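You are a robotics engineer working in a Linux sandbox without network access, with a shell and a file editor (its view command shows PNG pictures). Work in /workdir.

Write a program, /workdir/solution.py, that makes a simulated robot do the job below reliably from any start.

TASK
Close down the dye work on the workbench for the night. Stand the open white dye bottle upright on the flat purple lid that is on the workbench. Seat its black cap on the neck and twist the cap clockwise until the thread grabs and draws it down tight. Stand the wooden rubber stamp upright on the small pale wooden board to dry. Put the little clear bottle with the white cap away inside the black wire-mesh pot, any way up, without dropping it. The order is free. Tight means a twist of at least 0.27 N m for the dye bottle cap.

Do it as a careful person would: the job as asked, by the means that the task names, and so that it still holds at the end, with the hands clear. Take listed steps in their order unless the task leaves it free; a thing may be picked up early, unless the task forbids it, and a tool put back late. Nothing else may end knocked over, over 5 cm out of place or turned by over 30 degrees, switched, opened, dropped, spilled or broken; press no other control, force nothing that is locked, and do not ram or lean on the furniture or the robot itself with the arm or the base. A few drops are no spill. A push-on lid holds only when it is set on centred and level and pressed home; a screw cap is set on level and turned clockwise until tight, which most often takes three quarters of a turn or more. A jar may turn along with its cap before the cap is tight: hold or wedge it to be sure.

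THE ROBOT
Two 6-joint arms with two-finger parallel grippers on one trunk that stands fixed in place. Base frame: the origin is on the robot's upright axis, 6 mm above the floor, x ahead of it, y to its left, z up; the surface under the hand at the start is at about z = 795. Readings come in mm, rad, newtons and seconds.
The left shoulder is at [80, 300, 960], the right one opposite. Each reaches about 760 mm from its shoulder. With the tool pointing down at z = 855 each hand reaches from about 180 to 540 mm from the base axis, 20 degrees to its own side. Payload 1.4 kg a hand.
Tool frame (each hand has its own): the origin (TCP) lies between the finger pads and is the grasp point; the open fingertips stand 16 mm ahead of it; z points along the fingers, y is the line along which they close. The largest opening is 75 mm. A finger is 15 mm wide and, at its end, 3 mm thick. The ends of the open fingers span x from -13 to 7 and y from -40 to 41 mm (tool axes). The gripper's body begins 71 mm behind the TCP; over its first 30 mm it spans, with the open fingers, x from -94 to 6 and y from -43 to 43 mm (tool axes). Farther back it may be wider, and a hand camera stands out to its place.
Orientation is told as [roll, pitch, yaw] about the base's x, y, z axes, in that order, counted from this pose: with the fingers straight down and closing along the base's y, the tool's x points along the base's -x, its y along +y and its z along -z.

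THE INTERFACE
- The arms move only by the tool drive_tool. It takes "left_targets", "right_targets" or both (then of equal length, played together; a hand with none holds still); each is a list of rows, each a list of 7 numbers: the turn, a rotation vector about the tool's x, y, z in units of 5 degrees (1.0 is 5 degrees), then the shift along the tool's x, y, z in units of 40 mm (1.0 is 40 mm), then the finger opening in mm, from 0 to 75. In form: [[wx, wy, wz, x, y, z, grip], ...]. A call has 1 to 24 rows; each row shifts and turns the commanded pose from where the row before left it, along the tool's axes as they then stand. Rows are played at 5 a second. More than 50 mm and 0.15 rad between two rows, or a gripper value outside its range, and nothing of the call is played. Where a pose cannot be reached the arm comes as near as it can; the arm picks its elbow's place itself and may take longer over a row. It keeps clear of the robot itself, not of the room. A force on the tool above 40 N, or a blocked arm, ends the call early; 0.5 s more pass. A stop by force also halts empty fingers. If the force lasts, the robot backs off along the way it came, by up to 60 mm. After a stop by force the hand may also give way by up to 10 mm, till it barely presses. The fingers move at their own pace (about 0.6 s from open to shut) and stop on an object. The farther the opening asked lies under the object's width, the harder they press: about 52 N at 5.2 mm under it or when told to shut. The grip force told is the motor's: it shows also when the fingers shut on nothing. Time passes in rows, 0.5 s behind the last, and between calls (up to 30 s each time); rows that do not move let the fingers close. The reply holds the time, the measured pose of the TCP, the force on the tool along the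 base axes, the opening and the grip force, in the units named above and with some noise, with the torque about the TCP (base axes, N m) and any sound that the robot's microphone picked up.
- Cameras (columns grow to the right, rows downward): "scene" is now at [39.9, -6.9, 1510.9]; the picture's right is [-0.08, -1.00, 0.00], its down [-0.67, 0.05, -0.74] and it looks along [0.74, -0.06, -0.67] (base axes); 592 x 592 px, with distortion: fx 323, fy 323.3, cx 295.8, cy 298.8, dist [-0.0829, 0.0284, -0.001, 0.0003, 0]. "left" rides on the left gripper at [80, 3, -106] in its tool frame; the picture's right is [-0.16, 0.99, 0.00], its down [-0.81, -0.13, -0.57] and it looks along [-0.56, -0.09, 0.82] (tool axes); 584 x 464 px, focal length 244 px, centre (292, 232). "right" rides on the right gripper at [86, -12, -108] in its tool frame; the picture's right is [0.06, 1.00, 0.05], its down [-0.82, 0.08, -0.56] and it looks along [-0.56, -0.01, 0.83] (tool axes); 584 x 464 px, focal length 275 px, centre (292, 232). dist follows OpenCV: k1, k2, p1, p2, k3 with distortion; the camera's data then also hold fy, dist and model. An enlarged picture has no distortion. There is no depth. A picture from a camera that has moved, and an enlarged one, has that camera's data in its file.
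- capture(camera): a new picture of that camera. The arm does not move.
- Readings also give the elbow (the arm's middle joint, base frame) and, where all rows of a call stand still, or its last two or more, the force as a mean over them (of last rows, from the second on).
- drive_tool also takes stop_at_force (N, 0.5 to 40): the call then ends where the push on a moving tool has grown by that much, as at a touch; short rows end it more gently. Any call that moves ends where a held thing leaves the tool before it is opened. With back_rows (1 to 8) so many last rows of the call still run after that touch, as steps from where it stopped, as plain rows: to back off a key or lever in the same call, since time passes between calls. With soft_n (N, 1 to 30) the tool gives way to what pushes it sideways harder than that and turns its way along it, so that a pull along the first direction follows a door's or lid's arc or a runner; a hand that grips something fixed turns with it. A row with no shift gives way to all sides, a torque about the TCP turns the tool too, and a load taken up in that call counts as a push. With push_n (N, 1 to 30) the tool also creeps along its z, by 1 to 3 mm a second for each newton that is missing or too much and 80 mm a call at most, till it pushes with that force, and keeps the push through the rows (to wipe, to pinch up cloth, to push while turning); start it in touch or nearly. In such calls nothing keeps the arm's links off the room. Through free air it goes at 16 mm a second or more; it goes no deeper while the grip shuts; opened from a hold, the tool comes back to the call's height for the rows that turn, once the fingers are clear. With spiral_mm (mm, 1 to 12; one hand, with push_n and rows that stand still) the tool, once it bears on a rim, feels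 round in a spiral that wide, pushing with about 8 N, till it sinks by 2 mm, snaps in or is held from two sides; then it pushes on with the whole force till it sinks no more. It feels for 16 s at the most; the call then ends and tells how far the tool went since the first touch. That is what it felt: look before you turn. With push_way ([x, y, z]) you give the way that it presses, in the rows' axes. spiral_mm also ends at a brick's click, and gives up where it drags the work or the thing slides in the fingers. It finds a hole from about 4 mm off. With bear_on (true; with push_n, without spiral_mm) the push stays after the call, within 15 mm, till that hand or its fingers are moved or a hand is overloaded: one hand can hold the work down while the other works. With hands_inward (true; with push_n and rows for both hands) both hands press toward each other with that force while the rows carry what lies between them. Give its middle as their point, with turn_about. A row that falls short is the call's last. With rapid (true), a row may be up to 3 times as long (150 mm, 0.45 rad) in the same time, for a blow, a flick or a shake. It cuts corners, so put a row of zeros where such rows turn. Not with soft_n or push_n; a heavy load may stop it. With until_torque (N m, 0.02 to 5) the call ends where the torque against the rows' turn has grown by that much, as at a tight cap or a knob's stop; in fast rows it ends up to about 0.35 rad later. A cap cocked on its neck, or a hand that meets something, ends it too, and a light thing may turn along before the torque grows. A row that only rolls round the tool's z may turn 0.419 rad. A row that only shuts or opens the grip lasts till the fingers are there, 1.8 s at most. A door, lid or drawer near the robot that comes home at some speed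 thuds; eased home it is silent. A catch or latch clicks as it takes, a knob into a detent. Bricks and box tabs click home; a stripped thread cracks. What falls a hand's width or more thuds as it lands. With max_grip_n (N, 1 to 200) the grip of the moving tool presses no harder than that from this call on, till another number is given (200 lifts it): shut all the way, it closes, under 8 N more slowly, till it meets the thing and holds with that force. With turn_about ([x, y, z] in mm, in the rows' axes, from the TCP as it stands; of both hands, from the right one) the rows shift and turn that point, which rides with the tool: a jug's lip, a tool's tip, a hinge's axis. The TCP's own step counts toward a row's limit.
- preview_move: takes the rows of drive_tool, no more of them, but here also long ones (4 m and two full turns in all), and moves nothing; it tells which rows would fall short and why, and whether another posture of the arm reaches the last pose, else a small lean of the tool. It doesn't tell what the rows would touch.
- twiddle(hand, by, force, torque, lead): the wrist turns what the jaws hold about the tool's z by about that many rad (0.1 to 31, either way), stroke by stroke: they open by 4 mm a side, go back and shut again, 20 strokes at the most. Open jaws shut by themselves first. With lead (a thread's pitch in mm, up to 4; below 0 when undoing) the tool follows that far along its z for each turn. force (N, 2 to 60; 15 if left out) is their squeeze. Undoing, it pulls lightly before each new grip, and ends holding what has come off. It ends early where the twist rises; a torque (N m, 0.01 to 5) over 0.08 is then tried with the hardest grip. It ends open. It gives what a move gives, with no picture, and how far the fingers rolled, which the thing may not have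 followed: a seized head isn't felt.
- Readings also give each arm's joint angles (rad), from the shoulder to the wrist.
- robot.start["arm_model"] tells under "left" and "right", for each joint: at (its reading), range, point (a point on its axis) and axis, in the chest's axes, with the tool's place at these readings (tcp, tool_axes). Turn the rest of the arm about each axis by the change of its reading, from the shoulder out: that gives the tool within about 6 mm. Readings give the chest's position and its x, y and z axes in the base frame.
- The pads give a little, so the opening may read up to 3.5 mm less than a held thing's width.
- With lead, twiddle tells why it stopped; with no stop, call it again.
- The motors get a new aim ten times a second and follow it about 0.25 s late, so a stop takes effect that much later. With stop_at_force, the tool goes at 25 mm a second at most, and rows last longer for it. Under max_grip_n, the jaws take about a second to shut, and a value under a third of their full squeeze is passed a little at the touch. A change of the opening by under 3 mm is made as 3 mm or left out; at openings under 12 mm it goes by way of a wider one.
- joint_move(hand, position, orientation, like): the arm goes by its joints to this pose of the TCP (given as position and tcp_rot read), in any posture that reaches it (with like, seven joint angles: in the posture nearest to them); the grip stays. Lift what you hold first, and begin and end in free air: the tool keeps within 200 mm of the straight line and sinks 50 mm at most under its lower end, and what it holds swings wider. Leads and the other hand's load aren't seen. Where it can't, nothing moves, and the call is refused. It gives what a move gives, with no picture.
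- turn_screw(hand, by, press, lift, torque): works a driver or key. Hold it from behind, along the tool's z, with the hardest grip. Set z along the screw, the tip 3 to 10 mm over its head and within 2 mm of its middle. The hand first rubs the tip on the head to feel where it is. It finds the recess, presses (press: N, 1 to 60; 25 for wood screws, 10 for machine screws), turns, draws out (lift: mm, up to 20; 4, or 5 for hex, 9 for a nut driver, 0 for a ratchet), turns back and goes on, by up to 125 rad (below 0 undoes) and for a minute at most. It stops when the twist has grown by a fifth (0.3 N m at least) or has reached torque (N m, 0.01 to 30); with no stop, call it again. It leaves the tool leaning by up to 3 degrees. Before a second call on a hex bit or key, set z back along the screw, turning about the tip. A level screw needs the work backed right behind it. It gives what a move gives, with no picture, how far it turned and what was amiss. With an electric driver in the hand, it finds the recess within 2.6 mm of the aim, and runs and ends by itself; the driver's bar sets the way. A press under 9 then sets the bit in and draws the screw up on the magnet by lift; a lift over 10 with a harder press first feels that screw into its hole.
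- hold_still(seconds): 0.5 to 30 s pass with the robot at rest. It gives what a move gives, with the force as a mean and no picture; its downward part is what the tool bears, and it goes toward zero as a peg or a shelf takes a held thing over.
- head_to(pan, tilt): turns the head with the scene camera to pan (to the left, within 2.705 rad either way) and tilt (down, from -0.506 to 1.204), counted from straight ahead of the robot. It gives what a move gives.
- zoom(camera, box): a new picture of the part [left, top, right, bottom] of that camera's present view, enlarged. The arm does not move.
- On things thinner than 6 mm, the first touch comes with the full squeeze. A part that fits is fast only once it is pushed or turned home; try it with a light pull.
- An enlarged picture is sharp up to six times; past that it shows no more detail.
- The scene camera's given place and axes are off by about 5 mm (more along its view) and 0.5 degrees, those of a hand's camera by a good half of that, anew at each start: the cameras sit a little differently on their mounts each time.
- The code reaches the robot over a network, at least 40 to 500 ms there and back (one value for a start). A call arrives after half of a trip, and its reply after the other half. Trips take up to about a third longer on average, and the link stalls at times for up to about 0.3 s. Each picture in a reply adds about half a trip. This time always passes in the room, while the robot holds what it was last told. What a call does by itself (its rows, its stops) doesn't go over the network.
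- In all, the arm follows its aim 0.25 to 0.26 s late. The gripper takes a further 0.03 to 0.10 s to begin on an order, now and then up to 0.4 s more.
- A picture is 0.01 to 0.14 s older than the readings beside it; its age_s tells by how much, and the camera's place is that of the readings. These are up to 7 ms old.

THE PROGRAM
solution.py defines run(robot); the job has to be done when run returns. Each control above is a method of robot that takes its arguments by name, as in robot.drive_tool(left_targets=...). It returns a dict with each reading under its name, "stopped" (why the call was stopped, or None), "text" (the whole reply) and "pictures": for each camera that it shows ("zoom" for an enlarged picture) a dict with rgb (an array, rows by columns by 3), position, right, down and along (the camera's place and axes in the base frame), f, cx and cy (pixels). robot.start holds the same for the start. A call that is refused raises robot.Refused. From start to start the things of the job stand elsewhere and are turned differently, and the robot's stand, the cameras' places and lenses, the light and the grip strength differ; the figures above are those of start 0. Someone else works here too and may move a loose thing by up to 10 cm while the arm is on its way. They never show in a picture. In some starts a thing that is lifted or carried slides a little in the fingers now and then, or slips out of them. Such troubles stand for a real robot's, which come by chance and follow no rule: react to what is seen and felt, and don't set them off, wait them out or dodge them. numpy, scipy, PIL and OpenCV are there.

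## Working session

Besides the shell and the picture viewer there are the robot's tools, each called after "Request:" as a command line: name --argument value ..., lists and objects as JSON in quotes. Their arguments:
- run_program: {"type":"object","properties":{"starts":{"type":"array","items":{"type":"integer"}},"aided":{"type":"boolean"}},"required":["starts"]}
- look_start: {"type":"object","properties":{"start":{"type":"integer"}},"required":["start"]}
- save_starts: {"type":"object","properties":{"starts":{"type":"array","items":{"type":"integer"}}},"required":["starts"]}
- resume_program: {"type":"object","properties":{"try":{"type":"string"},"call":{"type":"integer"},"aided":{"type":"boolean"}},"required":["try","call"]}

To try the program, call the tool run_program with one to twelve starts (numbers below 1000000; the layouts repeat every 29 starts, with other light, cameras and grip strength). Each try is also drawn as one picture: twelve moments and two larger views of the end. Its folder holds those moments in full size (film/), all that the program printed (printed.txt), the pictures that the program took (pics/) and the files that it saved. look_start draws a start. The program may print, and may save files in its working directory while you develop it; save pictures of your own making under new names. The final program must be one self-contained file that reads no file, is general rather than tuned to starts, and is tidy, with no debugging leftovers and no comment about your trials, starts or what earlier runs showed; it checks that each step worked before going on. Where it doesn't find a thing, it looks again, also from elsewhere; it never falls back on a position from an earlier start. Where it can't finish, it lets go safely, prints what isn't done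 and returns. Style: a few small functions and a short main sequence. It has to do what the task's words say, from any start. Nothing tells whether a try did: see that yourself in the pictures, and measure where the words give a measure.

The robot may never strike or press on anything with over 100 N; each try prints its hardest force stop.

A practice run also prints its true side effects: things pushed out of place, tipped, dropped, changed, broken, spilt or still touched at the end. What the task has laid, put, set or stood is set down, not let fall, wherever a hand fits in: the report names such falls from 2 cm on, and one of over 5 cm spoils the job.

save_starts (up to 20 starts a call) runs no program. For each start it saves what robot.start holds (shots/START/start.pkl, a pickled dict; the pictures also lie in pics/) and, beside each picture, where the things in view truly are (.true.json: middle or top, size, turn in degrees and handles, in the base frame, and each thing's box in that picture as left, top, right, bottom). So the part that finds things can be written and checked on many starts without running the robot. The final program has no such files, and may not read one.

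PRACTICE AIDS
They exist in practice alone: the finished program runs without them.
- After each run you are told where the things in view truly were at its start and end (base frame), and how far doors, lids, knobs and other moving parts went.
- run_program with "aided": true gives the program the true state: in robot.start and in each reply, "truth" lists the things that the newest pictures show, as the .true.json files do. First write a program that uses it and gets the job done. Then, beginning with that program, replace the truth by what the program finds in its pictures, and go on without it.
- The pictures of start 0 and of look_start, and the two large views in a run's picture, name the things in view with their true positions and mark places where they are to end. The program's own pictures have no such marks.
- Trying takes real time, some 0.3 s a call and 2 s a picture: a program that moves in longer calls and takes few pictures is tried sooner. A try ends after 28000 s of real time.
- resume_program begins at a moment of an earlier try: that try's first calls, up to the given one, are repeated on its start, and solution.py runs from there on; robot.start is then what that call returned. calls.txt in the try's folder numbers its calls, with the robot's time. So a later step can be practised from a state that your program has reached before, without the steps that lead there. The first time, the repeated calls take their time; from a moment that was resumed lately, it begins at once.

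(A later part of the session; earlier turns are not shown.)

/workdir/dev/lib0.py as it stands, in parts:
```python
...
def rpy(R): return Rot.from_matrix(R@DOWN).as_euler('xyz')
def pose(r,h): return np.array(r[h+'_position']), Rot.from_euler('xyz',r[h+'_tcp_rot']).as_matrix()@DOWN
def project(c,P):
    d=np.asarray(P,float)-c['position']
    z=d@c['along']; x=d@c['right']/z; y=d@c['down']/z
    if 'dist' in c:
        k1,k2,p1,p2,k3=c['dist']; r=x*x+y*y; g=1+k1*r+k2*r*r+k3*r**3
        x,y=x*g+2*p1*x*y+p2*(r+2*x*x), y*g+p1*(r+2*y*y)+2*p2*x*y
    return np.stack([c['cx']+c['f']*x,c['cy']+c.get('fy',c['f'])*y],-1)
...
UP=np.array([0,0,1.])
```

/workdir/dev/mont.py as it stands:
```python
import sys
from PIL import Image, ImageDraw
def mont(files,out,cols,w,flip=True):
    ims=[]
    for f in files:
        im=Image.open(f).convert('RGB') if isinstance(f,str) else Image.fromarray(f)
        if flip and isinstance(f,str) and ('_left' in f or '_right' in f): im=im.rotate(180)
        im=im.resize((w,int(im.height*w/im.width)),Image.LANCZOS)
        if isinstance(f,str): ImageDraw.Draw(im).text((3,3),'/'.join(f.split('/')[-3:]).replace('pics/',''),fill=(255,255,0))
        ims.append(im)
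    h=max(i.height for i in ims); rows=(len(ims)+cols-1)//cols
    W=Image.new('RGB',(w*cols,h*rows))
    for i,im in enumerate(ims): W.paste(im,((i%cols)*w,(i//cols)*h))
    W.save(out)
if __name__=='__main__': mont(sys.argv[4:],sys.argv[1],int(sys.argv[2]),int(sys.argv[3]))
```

Request:
run_program --starts '[2,3,7,8,14,15,19,22,25,29]' --aided true

```text
start 2: the program crashed; ended at 31 s after 22 calls; force stops 0; side effects: none; picture: runs/007_start2/film.png
truly, at the start (base frame, mm): small bottle middle [673.0, 337.0, 877.0], turned 84.0 degrees; pen pot middle [530.0, -359.0, 851.0], turned 57.0 degrees; dye bottle middle [592.0, -220.0, 873.0], turned -129.0 degrees; roller box lid middle [671.0, -52.0, 812.0], turned 2.0 degrees; rubber stamp middle [594.0, 217.0, 841.0], turned 47.0 degrees; test board middle [648.0, 97.0, 807.0], turned 49.0 degrees; bottle cap middle [673.0, 337.0, 948.0], turned 84.0 degrees; dye bottle cap middle [659.0, -170.0, 810.0], turned -26.0 degrees
truly, at the end (base frame, mm): small bottle middle [673.0, 337.0, 877.0], turned 84.0 degrees; pen pot middle [530.0, -359.0, 851.0], turned 57.0 degrees; dye bottle middle [592.0, -220.0, 873.0], turned -129.0 degrees; roller box lid middle [671.0, -52.0, 812.0], turned 2.0 degrees; rubber stamp middle [594.0, 217.0, 841.0], turned 47.0 degrees; test board middle [648.0, 97.0, 807.0], turned 49.0 degrees
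Traceback (most recent call last):
  File "solution.py", line 85, in run
    P=np.array(T[n]['centre']); P[2]=z0+h
               ~^^^
KeyError: 'dye bottle cap'

start 3: the program crashed; ended at 25 s after 22 calls; force stops 0; side effects: none; picture: runs/007_start3/film.png
truly, at the start (base frame, mm): small bottle middle [707.0, 345.0, 881.0], turned 160.0 degrees; pen pot middle [579.0, -345.0, 856.0], turned 29.0 degrees; dye bottle middle [713.0, -289.0, 878.0], turned 131.0 degrees; roller box lid middle [685.0, -34.0, 817.0], turned 0.0 degrees; rubber stamp middle [613.0, 290.0, 846.0], turned 158.0 degrees; test board middle [683.0, 90.0, 811.0], turned 61.0 degrees; dye bottle cap middle [668.0, -177.0, 814.0], turned 30.0 degrees; bottle cap middle [707.0, 345.0, 952.0], turned 160.0 degrees
truly, at the end (base frame, mm): small bottle middle [707.0, 345.0, 881.0], turned 160.0 degrees; pen pot middle [579.0, -345.0, 856.0], turned 29.0 degrees; dye bottle middle [713.0, -289.0, 878.0], turned 131.0 degrees; roller box lid middle [685.0, -34.0, 817.0], turned 0.0 degrees; rubber stamp middle [613.0, 290.0, 846.0], turned 158.0 degrees; test board middle [683.0, 90.0, 811.0], turned 61.0 degrees
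Traceback (most recent call last):
  File "solution.py", line 85, in run
    P=np.array(T[n]['centre']); P[2]=z0+h
               ~^^^
KeyError: 'dye bottle cap'

start 7: the program crashed; ended at 24 s after 22 calls; force stops 0; side effects: none; picture: runs/007_start7/film.png
truly, at the start (base frame, mm): small bottle middle [711.0, 316.0, 868.0], turned -43.0 degrees; pen pot middle [658.0, -300.0, 843.0], turned 7.0 degrees; dye bottle middle [736.0, -88.0, 865.0], turned -108.0 degrees; roller box lid middle [605.0, 91.0, 804.0], turned -55.0 degrees; rubber stamp middle [606.0, 228.0, 833.0], turned 3.0 degrees; test board middle [713.0, 182.0, 798.0], turned 5.0 degrees; bottle cap middle [711.0, 316.0, 939.0], turned -43.0 degrees; dye bottle cap middle [631.0, -93.0, 801.0], turned 22.0 degrees
truly, at the end (base frame, mm): small bottle middle [711.0, 316.0, 868.0], turned -43.0 degrees; pen pot middle [658.0, -300.0, 843.0], turned 7.0 degrees; dye bottle middle [736.0, -88.0, 865.0], turned -108.0 degrees; roller box lid middle [605.0, 91.0, 804.0], turned -55.0 degrees; rubber stamp middle [606.0, 228.0, 833.0], turned 3.0 degrees; test board middle [713.0, 182.0, 798.0], turned 5.0 degrees
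truly, parts that move: dye roller turns from 0 (shut) to 360 (open) degrees: -0 at the start, -0 to -0 on the way, -0 at the end; roller box flap turns from 0 (shut) to 115 (open) degrees: -0 at the start, -0 to -0 on the way, -0 at the end
Traceback (most recent call last):
  File "solution.py", line 85, in run
    P=np.array(T[n]['centre']); P[2]=z0+h
               ~^^^
KeyError: 'dye bottle cap'

start 8: the program crashed; ended at 33 s after 22 calls; force stops 0; side effects: none; picture: runs/007_start8/film.png
truly, at the start (base frame, mm): small bottle middle [730.0, 344.0, 872.0], turned 48.0 degrees; pen pot middle [724.0, -246.0, 847.0], turned -54.0 degrees; dye bottle middle [743.0, -120.0, 869.0], turned -67.0 degrees; roller box lid middle [634.0, 22.0, 808.0], turned -18.0 degrees; rubber stamp middle [671.0, 249.0, 837.0], turned 94.0 degrees; test board middle [705.0, 154.0, 802.0], turned -102.0 degrees; dye bottle cap middle [627.0, -113.0, 805.0], turned 42.0 degrees; bottle cap middle [730.0, 344.0, 943.0], turned 48.0 degrees
truly, at the end (base frame, mm): small bottle middle [730.0, 344.0, 872.0], turned 48.0 degrees; pen pot middle [724.0, -246.0, 847.0], turned -54.0 degrees; dye bottle middle [743.0, -120.0, 869.0], turned -67.0 degrees; roller box lid middle [634.0, 22.0, 808.0], turned -18.0 degrees; rubber stamp middle [671.0, 249.0, 837.0], turned 94.0 degrees; test board middle [705.0, 154.0, 802.0], turned -102.0 degrees
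truly, parts that move: dye roller turns from 0 (shut) to 360 (open) degrees: -0 at the start, -0 to -0 on the way, -0 at the end
Traceback (most recent call last):
  File "solution.py", line 85, in run
    P=np.array(T[n]['centre']); P[2]=z0+h
               ~^^^
KeyError: 'dye bottle cap'

start 14: the program crashed; ended at 25 s after 22 calls; force stops 0; side effects: none; picture: runs/007_start14/film.png
truly, at the start (base frame, mm): small bottle middle [626.0, -239.0, 875.0], turned 44.0 degrees; pen pot middle [341.0, -718.0, 849.0], turned -128.0 degrees; dye bottle middle [470.0, -597.0, 871.0], turned -160.0 degrees; roller box lid middle [490.0, -451.0, 810.0], turned 42.0 degrees; rubber stamp middle [739.0, -163.0, 839.0], turned -97.0 degrees; test board middle [670.0, -329.0, 805.0], turned -63.0 degrees; bottle cap middle [626.0, -239.0, 946.0], turned 44.0 degrees; 19 mm leather strap middle [624.0, -506.0, 801.0], its own corners [[527.0, -595.0, 801.0], [351.0, -852.0, 801.0], [925.0, -185.0, 801.0], [689.0, -408.0, 801.0]], 100% lying open; 19 mm leather strap middle [657.0, -515.0, 801.0], its own corners [[543.0, -622.0, 801.0], [383.0, -860.0, 801.0], [958.0, -193.0, 801.0], [943.0, -181.0, 801.0]], 100% lying open; 19 mm leather strap middle [689.0, -523.0, 801.0], its own corners [[558.0, -650.0, 801.0], [416.0, -867.0, 801.0], [989.0, -200.0, 801.0], [974.0, -188.0, 801.0]], 100% lying open; dye roller middle [645.0, 597.0, 821.0], turned to -0.0 degrees (shut 0.0, open 360.0); roller box middle [627.0, 612.0, 816.0], turned -42.0 degrees; dye roller middle [729.0, -595.0, 821.0], turned to -0.0 degrees (shut 0.0, open 360.0)
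truly, at the end (base frame, mm): small bottle middle [626.0, -239.0, 875.0], turned 44.0 degrees; pen pot middle [341.0, -718.0, 849.0], turned -128.0 degrees; dye bottle middle [470.0, -597.0, 871.0], turned -160.0 degrees; roller box lid middle [490.0, -451.0, 810.0], turned 42.0 degrees; rubber stamp middle [739.0, -163.0, 839.0], turned -97.0 degrees; test board middle [670.0, -329.0, 805.0], turned -63.0 degrees; bottle cap middle [626.0, -239.0, 946.0], turned 44.0 degrees
truly, parts that move: dye roller turns from 0 (shut) to 360 (open) degrees: -0 at the start, -0 to -0 on the way, -0 at the end; dye roller turns from 0 (shut) to 360 (open) degrees: -0 at the start, -0 to -0 on the way, -0 at the end; dye roller turns from 0 (shut) to 360 (open) degrees: -0 at the start, -0 to -0 on the way, -0 at the end; roller box flap turns from 0 (shut) to 115 (open) degrees: -0 at the start, -0 to -0 on the way, -0 at the end
Traceback (most recent call last):
  File "solution.py", line 85, in run
    P=np.array(T[n]['centre']); P[2]=z0+h
               ~^^^
KeyError: 'dye bottle cap'

start 15: the program crashed; ended at 28 s after 22 calls; force stops 0; side effects: none; picture: runs/007_start15/film.png
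truly, at the start (base frame, mm): small bottle middle [651.0, 419.0, 878.0], turned -64.0 degrees; pen pot middle [716.0, -208.0, 852.0], turned 11.0 degrees; dye bottle middle [612.0, -171.0, 874.0], turned 39.0 degrees; roller box lid middle [586.0, 111.0, 813.0], turned -122.0 degrees; rubber stamp middle [676.0, 323.0, 842.0], turned -173.0 degrees; test board middle [700.0, 229.0, 808.0], turned 3.0 degrees; bottle cap middle [651.0, 419.0, 949.0], turned -64.0 degrees; dye bottle cap middle [692.0, -36.0, 811.0], turned 16.0 degrees
truly, at the end (base frame, mm): small bottle middle [651.0, 419.0, 878.0], turned -64.0 degrees; pen pot middle [716.0, -208.0, 852.0], turned 11.0 degrees; dye bottle middle [612.0, -171.0, 874.0], turned 39.0 degrees; roller box lid middle [586.0, 111.0, 813.0], turned -122.0 degrees; rubber stamp middle [676.0, 323.0, 842.0], turned -173.0 degrees; test board middle [700.0, 229.0, 808.0], turned 3.0 degrees
Traceback (most recent call last):
  File "solution.py", line 85, in run
    P=np.array(T[n]['centre']); P[2]=z0+h
               ~^^^
KeyError: 'dye bottle cap'

start 19: the program crashed; ended at 28 s after 22 calls; force stops 0; side effects: none; picture: runs/007_start19/film.png
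truly, at the start (base frame, mm): small bottle middle [689.0, -306.0, 880.0], turned -79.0 degrees; pen pot middle [101.0, -702.0, 855.0], turned 108.0 degrees; dye bottle middle [247.0, -723.0, 877.0], turned -110.0 degrees; roller box lid middle [410.0, -567.0, 816.0], turned -63.0 degrees; rubber stamp middle [604.0, -352.0, 845.0], turned -95.0 degrees; test board middle [556.0, -504.0, 810.0], turned -42.0 degrees; bottle cap middle [689.0, -306.0, 951.0], turned -79.0 degrees; 19 mm leather strap middle [507.0, -622.0, 807.0], its own corners [[397.0, -693.0, 807.0], [181.0, -917.0, 807.0], [857.0, -355.0, 807.0], [587.0, -536.0, 807.0]], 100% lying open; roller box middle [695.0, 480.0, 822.0], turned -51.0 degrees; roller box flap middle [686.0, 504.0, 836.0], turned to -0.0 degrees (shut 0.0, open 115.0); 19 mm leather strap middle [538.0, -636.0, 807.0], its own corners [[408.0, -723.0, 807.0], [211.0, -931.0, 807.0], [888.0, -368.0, 807.0], [876.0, -354.0, 807.0]], 100% lying open; dye bottle cap middle [265.0, -644.0, 813.0], turned -68.0 degrees; 19 mm leather strap middle [569.0, -650.0, 807.0], its own corners [[419.0, -753.0, 807.0], [242.0, -944.0, 807.0], [918.0, -380.0, 807.0], [905.0, -366.0, 807.0]], 100% lying open; 19 mm leather strap middle [676.0, 554.0, 707.0], its own corners [[579.0, 684.0, 494.0], [565.0, 671.0, 494.0], [769.0, 434.0, 491.0], [783.0, 446.0, 492.0]], 45% lying open; sanding block middle [705.0, 619.0, 834.0], turned -45.0 degrees; sandpaper piece middle [758.0, 557.0, 811.0], its own corners [[715.0, 578.0, 806.0], [748.0, 511.0, 806.0], [800.0, 536.0, 806.0], [768.0, 603.0, 806.0]], 100% lying open
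truly, at the end (base frame, mm): small bottle middle [689.0, -306.0, 880.0], turned -79.0 degrees; pen pot middle [101.0, -702.0, 855.0], turned 108.0 degrees; dye bottle middle [247.0, -723.0, 877.0], turned -110.0 degrees; roller box lid middle [410.0, -567.0, 816.0], turned -63.0 degrees; rubber stamp middle [604.0, -352.0, 845.0], turned -95.0 degrees; test board middle [556.0, -504.0, 810.0], turned -42.0 degrees
truly, parts that move: roller box flap turns from 0 (shut) to 115 (open) degrees: -0 at the start, -0 to -0 on the way, -0 at the end; dye roller turns from 0 (shut) to 360 (open) degrees: -0 at the start, -0 to -0 on the way, -0 at the end
Traceback (most recent call last):
  File "solution.py", line 85, in run
    P=np.array(T[n]['centre']); P[2]=z0+h
               ~^^^
KeyError: 'dye bottle cap'

start 22: the program crashed; ended at 33 s after 22 calls; force stops 0; side effects: none; picture: runs/007_start22/film.png
truly, at the start (base frame, mm): small bottle middle [549.0, -290.0, 881.0], turned -131.0 degrees; pen pot middle [82.0, -777.0, 856.0], turned 119.0 degrees; roller box lid middle [363.0, -529.0, 817.0], turned 57.0 degrees; rubber stamp middle [385.0, -352.0, 846.0], turned -148.0 degrees; test board middle [484.0, -392.0, 811.0], turned -171.0 degrees; bottle cap middle [549.0, -290.0, 952.0], turned -131.0 degrees; 19 mm leather strap middle [456.0, -573.0, 808.0], its own corners [[346.0, -643.0, 808.0], [127.0, -865.0, 808.0], [809.0, -310.0, 808.0], [537.0, -488.0, 808.0]], 100% lying open; 19 mm leather strap middle [487.0, -587.0, 808.0], its own corners [[356.0, -673.0, 808.0], [157.0, -879.0, 808.0], [840.0, -324.0, 808.0], [828.0, -309.0, 808.0]], 100% lying open; dye roller middle [671.0, 509.0, 828.0], turned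 to -0.0 degrees (shut 0.0, open 360.0); roller box middle [656.0, 527.0, 823.0], turned -52.0 degrees; roller box flap middle [647.0, 550.0, 837.0], turned to -0.0 degrees (shut 0.0, open 115.0); 19 mm leather strap middle [518.0, -601.0, 808.0], its own corners [[366.0, -703.0, 808.0], [187.0, -892.0, 808.0], [869.0, -336.0, 808.0], [857.0, -322.0, 808.0]], 100% lying open; 19 mm leather strap middle [638.0, 601.0, 708.0], its own corners [[538.0, 727.0, 495.0], [523.0, 715.0, 495.0], [731.0, 481.0, 492.0], [746.0, 494.0, 492.0]], 45% lying open; sandpaper piece middle [720.0, 603.0, 812.0], its own corners [[677.0, 625.0, 807.0], [709.0, 557.0, 807.0], [762.0, 581.0, 807.0], [730.0, 649.0, 807.0]], 100% lying open
truly, at the end (base frame, mm): small bottle middle [549.0, -290.0, 881.0], turned -131.0 degrees; pen pot middle [82.0, -777.0, 856.0], turned 119.0 degrees; dye bottle middle [249.0, -663.0, 878.0], turned 97.0 degrees; roller box lid middle [363.0, -529.0, 817.0], turned 57.0 degrees; test board middle [484.0, -392.0, 811.0], turned -171.0 degrees; bottle cap middle [549.0, -290.0, 952.0], turned -131.0 degrees
truly, parts that move: dye roller turns from 0 (shut) to 360 (open) degrees: -0 at the start, -0 to -0 on the way, -0 at the end; roller box flap turns from 0 (shut) to 115 (open) degrees: -0 at the start, -0 to -0 on the way, -0 at the end
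Traceback (most recent call last):
  File "solution.py", line 85, in run
    P=np.array(T[n]['centre']); P[2]=z0+h
               ~^^^
KeyError: 'dye bottle cap'

start 25: the program crashed; ended at 22 s after 22 calls; force stops 0; side effects: none; picture: runs/007_start25/film.png
truly, at the start (base frame, mm): small bottle middle [650.0, 118.0, 869.0], turned -101.0 degrees; pen pot middle [577.0, -500.0, 844.0], turned 8.0 degrees; dye bottle middle [559.0, -360.0, 866.0], turned -1.0 degrees; roller box lid middle [572.0, -128.0, 805.0], turned 170.0 degrees; rubber stamp middle [647.0, 216.0, 834.0], turned 33.0 degrees; test board middle [641.0, 47.0, 799.0], turned 88.0 degrees; dye bottle cap middle [626.0, -268.0, 802.0], turned 15.0 degrees; bottle cap middle [650.0, 118.0, 940.0], turned -101.0 degrees
truly, at the end (base frame, mm): small bottle middle [650.0, 118.0, 869.0], turned -101.0 degrees; pen pot middle [577.0, -500.0, 844.0], turned 8.0 degrees; dye bottle middle [559.0, -360.0, 866.0], turned -1.0 degrees; roller box lid middle [572.0, -128.0, 805.0], turned 170.0 degrees; rubber stamp middle [647.0, 216.0, 834.0], turned 33.0 degrees; test board middle [641.0, 47.0, 799.0], turned 88.0 degrees; bottle cap middle [650.0, 118.0, 940.0], turned -101.0 degrees
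Traceback (most recent call last):
  File "solution.py", line 85, in run
    P=np.array(T[n]['centre']); P[2]=z0+h
               ~^^^
KeyError: 'dye bottle cap'

start 29: the program ran to its end; ended at 107 s after 70 calls; force stops 0; side effects: none; picture: runs/007_start29/film.png
truly, at the start (base frame, mm): small bottle middle [729.0, 253.0, 869.0], turned -104.0 degrees; pen pot middle [593.0, -400.0, 843.0], turned -153.0 degrees; dye bottle middle [655.0, -167.0, 865.0], turned 178.0 degrees; roller box lid middle [549.0, -62.0, 804.0], turned 80.0 degrees; rubber stamp middle [566.0, 117.0, 833.0], turned -135.0 degrees; test board middle [693.0, 32.0, 799.0], turned -10.0 degrees; dye bottle cap middle [581.0, -191.0, 802.0], turned 19.0 degrees; bottle cap middle [729.0, 253.0, 940.0], turned -104.0 degrees; 19 mm leather strap middle [745.0, -77.0, 796.0], its own corners [[716.0, -205.0, 796.0], [718.0, -516.0, 796.0], [809.0, 359.0, 796.0], [742.0, 41.0, 796.0]], 100% lying open
truly, at the end (base frame, mm): small bottle middle [729.0, 253.0, 869.0], turned -104.0 degrees; pen pot middle [593.0, -400.0, 843.0], turned -153.0 degrees; dye bottle middle [655.0, -167.0, 865.0], turned 178.0 degrees; roller box lid middle [549.0, -62.0, 804.0], turned 80.0 degrees; rubber stamp middle [566.0, 117.0, 833.0], turned -135.0 degrees; test board middle [693.0, 32.0, 799.0], turned -10.0 degrees; dye bottle cap middle [581.0, -191.0, 802.0], turned 19.0 degrees
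truly, parts that move: dye roller turns from 0 (shut) to 360 (open) degrees: -0 at the start, -0 to -0 on the way, -0 at the end; roller box flap turns from 0 (shut) to 115 (open) degrees: -0 at the start, -0 to -0 on the way, -0 at the end; peg jaw turns from 0 (shut) to 27 (open) degrees: -0 at the start, -0 to -0 on the way, -0 at the end; peg jaw turns from 0 (shut) to 27 (open) degrees: -0 at the start, -0 to -0 on the way, -0 at the end
```

```bash
cd /workdir/dev; cat > data.py <<'EOF'
import json,glob,os,pickle,numpy as np
from PIL import Image
NAMES={'small bottle':'clear','pen pot':'pot','dye bottle':'dye','roller box lid':'lid','dye bottle cap':'cap','rubber stamp':'stamp','test board':'board'}
def layout(s):
    seen={}
    for d in glob.glob('/workdir/shots/*'):
        if int(os.path.basename(d))%29==s%29:
            for f in glob.glob(d+'/pics/*.true.json'):
                for t in json.load(open(f))['things']:
                    if t['name'] in NAMES: seen[NAMES[t['name']]]=(np.array([*t['centre'][:2],t['foot_top_z'][0]]),np.radians(t['yaw']))
    if s%29==22: seen['dye']=(np.array([249.,-663,807]),0)
    return seen
def pic(f):
    c=json.load(open(f.replace('.png','.json')))
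    c={k:(np.array(v) if isinstance(v,list) else v) for k,v in c.items()}
    c['rgb']=np.array(Image.open(f).convert('RGB')); return c
EOF
cat > t1.py <<'EOF'
from data import *
from lib0 import *
from mont import mont
import cv2
# side views rectified on the vertical plane through each thing
ims=[]
for run,tag,n in [('006_start0','h:dye bottle','dye'),('007_start29','h:dye bottle','dye'),('006_start0','h:small bottle','clear'),('007_start29','h:small bottle','clear'),('006_start0','h:rubber stamp','stamp')]:
    e=[e for e in pickle.load(open(f'../runs/{run}/log.pkl','rb')) if e['tag']==tag][0]
    P=layout(0)[n][0]; c=e['cam']; d=P-c['position']; d[2]=0; d/=np.linalg.norm(d); r=np.cross(d,UP)
    a,z=np.meshgrid(np.arange(-45,45,.25),np.arange(185,-20,-.25))
    uv=project(c,P+a[...,None]*r+z[...,None]*UP).astype(np.float32)
    im=cv2.remap(c['rgb'],uv[...,0],uv[...,1],cv2.INTER_CUBIC)
    for k in range(-10,180,10): cv2.line(im,(0,(185-k)*4),(12,(185-k)*4),(255,0,0)); cv2.putText(im,str(k),(14,(185-k)*4+4),0,.35,(255,0,0))
    ims.append(im)
mont(ims,'/tmp/m.png',5,360)
EOF
python3 t1.py; ls ../runs/007_start2/pics | grep png
```

```text
000_left.png
000_right.png
000_scene.png
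006_scene.png
008_scene.png
009_zoom.png
010_zoom.png
011_zoom.png
012_zoom.png
013_zoom.png
014_zoom.png
015_zoom.png
018_right.png
021_right.png
```

View /tmp/m.png

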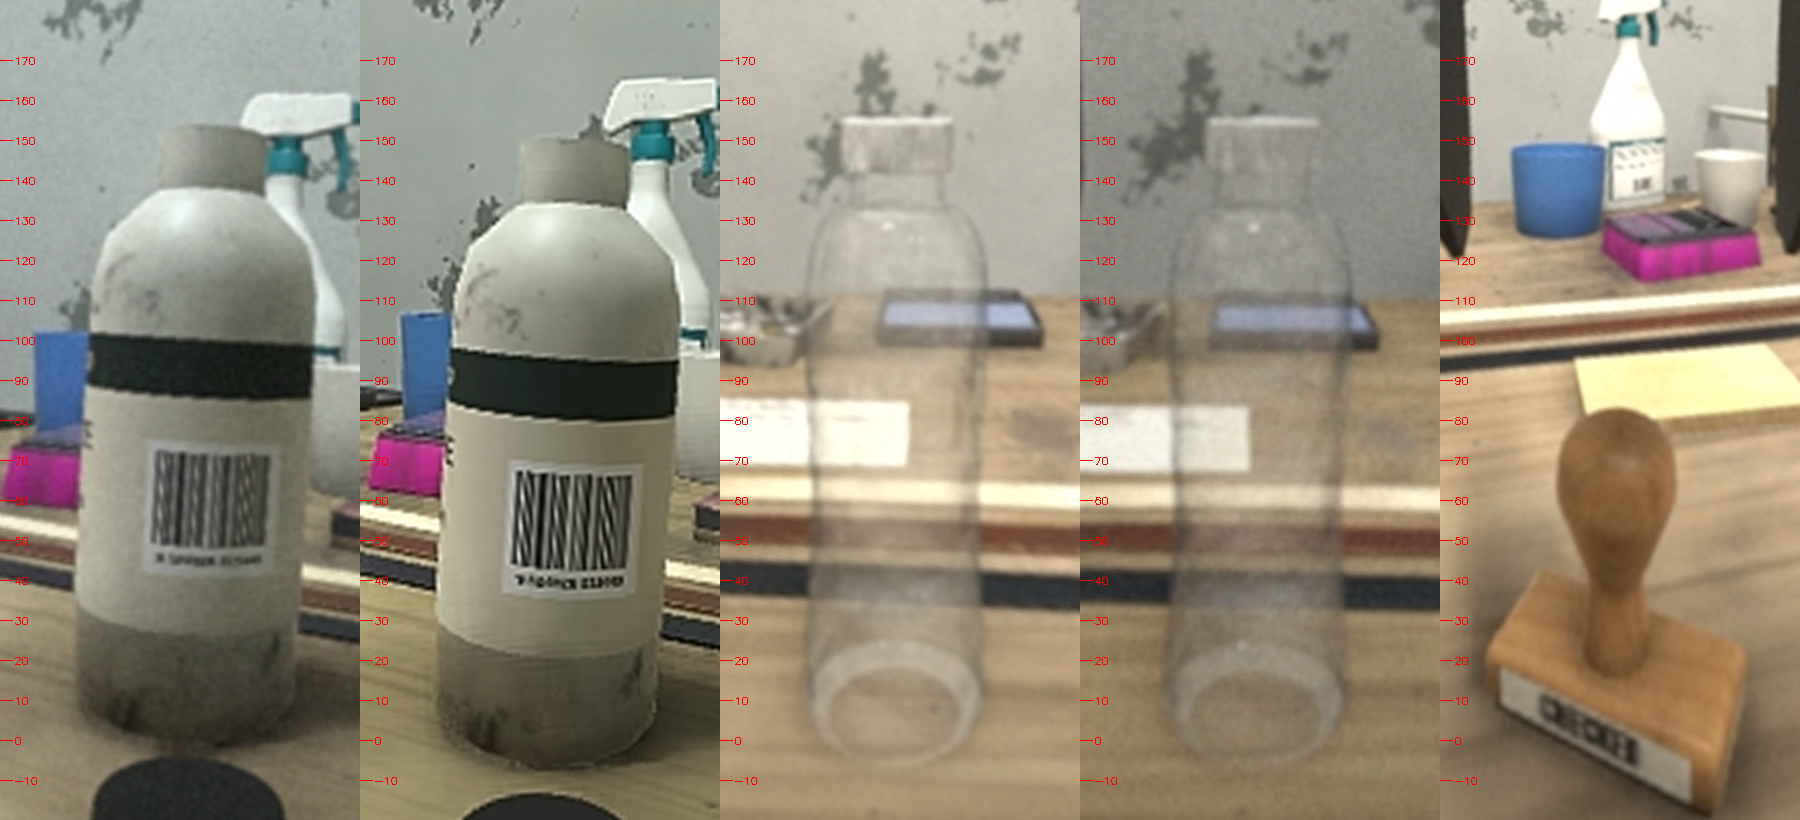

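```bash
cd /workdir/dev; cat > p1_geometry.py <<'EOF'
from collections import namedtuple

import cv2
import numpy as np
from scipy.spatial.transform import Rotation

rad = np.radians
UP = np.array([0.0, 0.0, 1.0])


# ------------------------------------------------------------------ geometry
# Poses are 4 x 4 matrices, lengths are mm and angles rad.

def pose(place=(0, 0, 0), turn=(0, 0, 0)):
    """The pose at a place, turned by a rotation vector."""
    result = np.eye(4)
    result[:3, :3] = Rotation.from_rotvec(turn).as_matrix()
    result[:3, 3] = place
    return result


def moved(by, points):
    return np.asarray(points, float) @ by[:3, :3].T + by[:3, 3]


def about(point, turn):
    """The motion that turns about a point."""
    return pose(point, turn) @ pose(-np.asarray(point, float))


def turn_of(motion):
    return Rotation.from_matrix(motion[:3, :3]).as_rotvec()


def unit(vectors):
    return vectors / (np.linalg.norm(vectors, axis=-1, keepdims=True) + 1e-9)


def heading(angle):
    return np.stack([np.cos(angle), np.sin(angle), np.zeros_like(angle)], -1)


def bearing(vector):
    return np.arctan2(vector[1], vector[0])


def grid(*spans):
    return np.stack(np.meshgrid(*spans, indexing="ij"), -1).reshape(-1, len(spans))


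inv = np.linalg.inv
norm = np.linalg.norm
EOF
cat > p2_shapes.py <<'EOF'
from p1_geometry import *  #dev


# -------------------------------------------------------------------- shapes

class Solid:
    """A profile of (height, radius) points swept round a point or a rectangle.

    lines: the heights at which a crease or a printed line runs round it.
    """

    def __init__(self, profile, half_sides=(0, 0), lines=()):
        levels = [np.array(profile[:1], float)]
        for a, b in zip(profile, profile[1:]):
            levels.append(np.linspace(a, b, int(abs(b[0] - a[0]) / 3) + 2)[1:])
        height, radius = np.vstack(levels).T
        spine, self.outward = self.section(half_sides, radius.max())
        self.points = spine + radius[:, None, None] * self.outward + height[:, None, None] * UP
        self.middles = (self.points[1:] + self.points[:-1]) / 2
        self.normals = unit(np.diff(height)[:, None, None] * self.outward - np.diff(radius)[:, None, None] * UP)
        self.lined = np.isin(height[1:-1], lines)[:, None]

    @staticmethod
    def section(half_sides, radius):
        corners = np.array([[1, 1, 0], [-1, 1, 0], [-1, -1, 0], [1, -1, 0], [1, 1, 0]]) * [*half_sides, 0]
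        spine, angles = [], []
        for k in range(4):
            arc = np.linspace(k, k + 1, int(radius * 0.6) + 1, endpoint=False)
            side = np.linspace(corners[k], corners[k + 1], int(norm(corners[k + 1] - corners[k]) / 4))
            spine += [corners[k]] * len(arc) + list(side)
            angles += list(arc) + [k + 1] * len(side)
        return np.array(spine), heading(np.array(angles) * np.pi / 2)

    def edges(self, eye):
        """Points of the outline and the lines that the eye sees, and the directions across them."""
        facing = np.sum(self.normals * (eye - self.middles), -1)
        front = facing > 0
        ring = (front[1:] != front[:-1]) | (self.lined & front[1:])
        rims = self.points[1:-1]
        across_rims = np.cross(np.cross(UP, self.outward), eye - rims)
        flank = front != np.roll(front, 1, 1)
        share = (np.abs(facing) / (np.abs(facing - np.roll(facing, 1, 1)) + 1e-9))[..., None]
        flanks, across_flanks = (a + share * (np.roll(a, 1, 1) - a) for a in (self.middles, self.normals))
        return np.vstack([rims[ring], flanks[flank]]), np.vstack([across_rims[ring], across_flanks[flank]])


Kind = namedtuple("Kind", "solids height radius")
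KINDS = {
    "dye": Kind([Solid([(0, 0), (0, 25), (3, 28), (22, 28), (73, 28), (87, 28), (102, 28), (109, 27.3), (116, 24.8),
                        (122, 20), (126, 13.8), (142, 13.8), (142, 0)], lines=(22, 73, 87, 126, 142))], 142, 28),
    "clear": Kind([Solid([(0, 0), (0, 17), (2, 20.5), (7, 22.7), (25, 22.7), (48, 21.3), (65, 21.3), (85, 22.7), (112, 22.7), (120, 21),
                          (126, 17.5), (130, 11.7), (139, 11.7), (139, 14.2), (152, 14.2), (152, 0)], lines=(139, 152))], 152, 23),
    "cap": Kind([Solid([(0, 0), (0, 16.2), (15, 16.2), (15, 0)], lines=(15,))], 15, 17),
    "pot": Kind([Solid([(0, 0), (0, 40), (7, 40), (7, 0)], lines=(7,)), Solid([(7, 38), (94, 38)]),
                 Solid([(94, 0), (94, 40), (98, 40), (98, 0)]), Solid([(96, 0), (96, 36), (96, 0)])], 98, 40),
    "stamp": Kind([Solid([(0, 0), (0, 3), (20, 3), (20, 0)], (28, 13), lines=(20,)),
                   Solid([(22, 9), (28, 7), (35, 7), (45, 10), (55, 14), (62, 15), (68, 13.8), (73, 10.8), (76.5, 6), (78, 0)])], 78, 35),
    "lid": Kind([Solid([(0, 0), (0, 6), (10, 6), (10, 3), (20, 3), (20, 0)], (53, 43), lines=(20,))], 20, 75),
    "board": Kind([Solid([(0, 0), (0, 1), (9, 1), (9, 0)], (29, 54), lines=(9,))], 9, 63),
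}


def outline(name, at, eye):
    """The edge points of a thing at a pose, and the directions across them."""
    parts = [solid.edges(moved(inv(at), eye)) for solid in KINDS[name].solids]
    points, across = (np.vstack(part) for part in zip(*parts))
    return moved(at, points), across @ at[:3, :3].T
EOF
cat > p3_view.py <<'EOF'
from p2_shapes import *  #dev


# ------------------------------------------------------------------ pictures

class View:
    """A picture with its camera, to which shapes are fitted."""

    def __init__(self, picture):
        self.rgb = picture["rgb"]
        self.eye = np.array(picture["position"], float)
        self.axes = np.array([picture["right"], picture["down"], picture["along"]], float)
        self.focal = picture["f"]
        self.centre = np.array([picture["cx"], picture["cy"]]) - 0.5
        self.shade = np.log(cv2.GaussianBlur(self.rgb.astype(np.float32), (0, 0), 0.8) + 25)
        slope_u, slope_v = (cv2.Scharr(self.shade, -1, *order, scale=1 / 32) for order in ((1, 0), (0, 1)))
        self.slopes = np.dstack([np.sum(slope_u ** 2 - slope_v ** 2, -1), np.sum(2 * slope_u * slope_v, -1),
                                 np.sum(slope_u ** 2 + slope_v ** 2, -1)])
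        self.open = np.ones(self.rgb.shape[:2], np.float32)

    def pixels(self, points):
        seen = (np.asarray(points, float) - self.eye) @ self.axes.T
        return self.centre + self.focal * seen[..., :2] / np.maximum(seen[..., 2:], 1.0)

    def on_level(self, pixels, height):
        """Where the rays through the pixels meet a level plane."""
        rays = (np.asarray(pixels) - self.centre) / self.focal @ self.axes[:2] + self.axes[2]
        return self.eye + rays * (height - self.eye[2]) / rays[..., 2:]

    @staticmethod
    def sample(image, pixels):
        return cv2.remap(image, np.clip(pixels, -9, 9999).astype(np.float32), None, cv2.INTER_LINEAR)

    def edge_strength(self, pixels, across):
        """How steeply the picture changes at the pixels, as far as it does so in the given directions."""
        double_cos, double_sin, power = np.moveaxis(self.sample(self.slopes, pixels), -1, 0)
        u, v = across[..., 0], across[..., 1]
        agreement = ((u * u - v * v) * double_cos + 2 * u * v * double_sin) / (power + 1e-9)
        return np.sqrt(power) * np.maximum(agreement, 0) ** 4 * self.sample(self.open, pixels)

    def outlines(self, things):
        points, across = (np.vstack(part) for part in zip(*(outline(*thing, self.eye) for thing in things.items())))
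        return points, unit(across @ self.axes[:2].T)

    def match(self, things, shifts):
        """For each shift of the things, the share of their outline that lies on edges."""
        points, across = self.outlines(things)
        pixels = self.pixels(points + shifts[:, None])
        strength = self.edge_strength(pixels, across)
        seen = self.sample(self.open, pixels).sum(1)
        return np.sum(strength / (strength + 0.03), 1) / np.maximum(seen, 0.5 * len(points))

    def fit(self, things, pivot, play, reaches=(4, 4, 3, 3, 2, 2, 1.5, 1.5, 1.2, 1.2)):
        """The motion that lays the things' outlines on the picture's edges.

        play: how far it is expected to turn about the pivot and to shift, along the base axes.
        """
        state = np.zeros(6)
        for reach in reaches:
            motion = pose(state[3:]) @ about(pivot, state[:3])
            points, across = self.outlines({name: motion @ at for name, at in things.items()})
            pixels = self.pixels(points)
            steps = np.arange(-3 * reach, 3 * reach + 0.1, 0.5)
            strength = self.edge_strength(pixels[:, None] + steps[:, None] * across[:, None], across[:, None])
            left, middle, right = strength[:, :-2], strength[:, 1:-1], strength[:, 2:]
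            peaks = steps[1:-1] + 0.25 * (right - left) / np.maximum(2 * middle - left - right, 1e-9)
            odds = (middle > left) * (middle >= right) * middle ** 2 / (middle ** 2 + 0.04 ** 2)
            odds = odds * np.exp(-0.5 * (steps[1:-1] / reach) ** 2)
            miss = np.sum(odds * peaks, 1) / (odds.sum(1) + 1e-9)
            weight = odds.sum(1) / (odds.sum(1) + 0.3) / (2 * reach) ** 2
            nudges = [np.cross(axis, points - pivot - state[3:]) for axis in np.eye(3)] + list(np.eye(3))
            effect = np.stack([np.sum((self.pixels(points + 1e-3 * n) - pixels) * across, 1) for n in nudges], 1)
            effect *= 1e3 * play
            wanted = miss + effect @ (state / play)
            state = play * np.linalg.solve(effect.T * weight @ effect + np.eye(6), effect.T @ (weight * wanted))
        return pose(state[3:]) @ about(pivot, state[:3])
EOF
cat > dbg.py <<'EOF'
from p3_view import *
from data import *
from mont import mont
np.set_printoptions(precision=2,suppress=True,linewidth=200)
def draw(v,things,k=1,crop=None,flip=False):
    im=cv2.resize(v.rgb,None,fx=k,fy=k,interpolation=cv2.INTER_CUBIC)
    px=(v.pixels(v.outlines(things)[0])+.5)*k-.5
    for u,w in px:
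        if abs(u)<5000 and abs(w)<5000: cv2.circle(im,(int(u*16),int(w*16)),16,(0,255,0),-1,cv2.LINE_AA,4)
    if crop:
        c=(px.min(0)+px.max(0))/2; h=np.ptp(px,axis=0).max()/2*crop
        im=cv2.getRectSubPix(im,(int(2*h),int(2*h)),tuple(c))
    return im[::-1,::-1] if flip else im
EOF
cat > t2.py <<'EOF'
from dbg import *
import sys
ims=[]
for s in (0,10):
  T=layout(s)
  for e in pickle.load(open(f'../runs/006_start{s}/log.pkl','rb')):
    if e['tag'].startswith('z:'):
        n=NAMES[e['tag'][2:]]; v=View(e['cam']); P,y=T[n]; at=pose(P,y*UP)
        sh=grid(np.arange(-20,20,.7),np.arange(-20,20,.7),[0]); m=v.match({n:at},sh); at=pose(sh[m.argmax()])@at
        at=v.fit({n:at},at[:3,3],np.array([1e-4,1e-4,.1,10,10,10]))@at
        print(s,n,at[:3,3]-P,m.max().round(2),v.match({n:at},np.zeros((1,3))))
        if s==0 or n in('stamp','clear'): ims.append(draw(v,{n:at},2,1.15))
mont(ims,'/tmp/m.png',3,560)
EOF
python3 t2.py
```

```text
0 clear [-14.19  -2.42   1.1 ] 0.42 [0.41]
0 pot [-3.86  6.03  4.23] 0.5 [0.5]
0 dye [ 4.09  0.89 -9.47] 0.48 [0.55]
0 lid [ 4.49  0.22 -4.57] 0.46 [0.49]
0 cap [ 2.56  0.16 -9.63] 0.87 [0.9]
0 stamp [-6.15 -0.04 -0.3 ] 0.4 [0.43]
0 board [-0.01  1.35 -9.29] 0.63 [0.69]
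10 clear [14.68 -2.58 -2.5 ] 0.39 [0.39]
10 pot [-4.59  4.8  10.53] 0.38 [0.41]
10 dye [12.75 -8.07 -4.61] 0.54 [0.56]
10 lid [ 9.68 -4.3  -0.22] 0.58 [0.58]
10 cap [11.5 -5.5 -4.7] 0.86 [0.87]
10 stamp [16.13 -2.36 -7.12] 0.48 [0.48]
10 board [10.62 -3.71  0.4 ] 0.79 [0.81]
```

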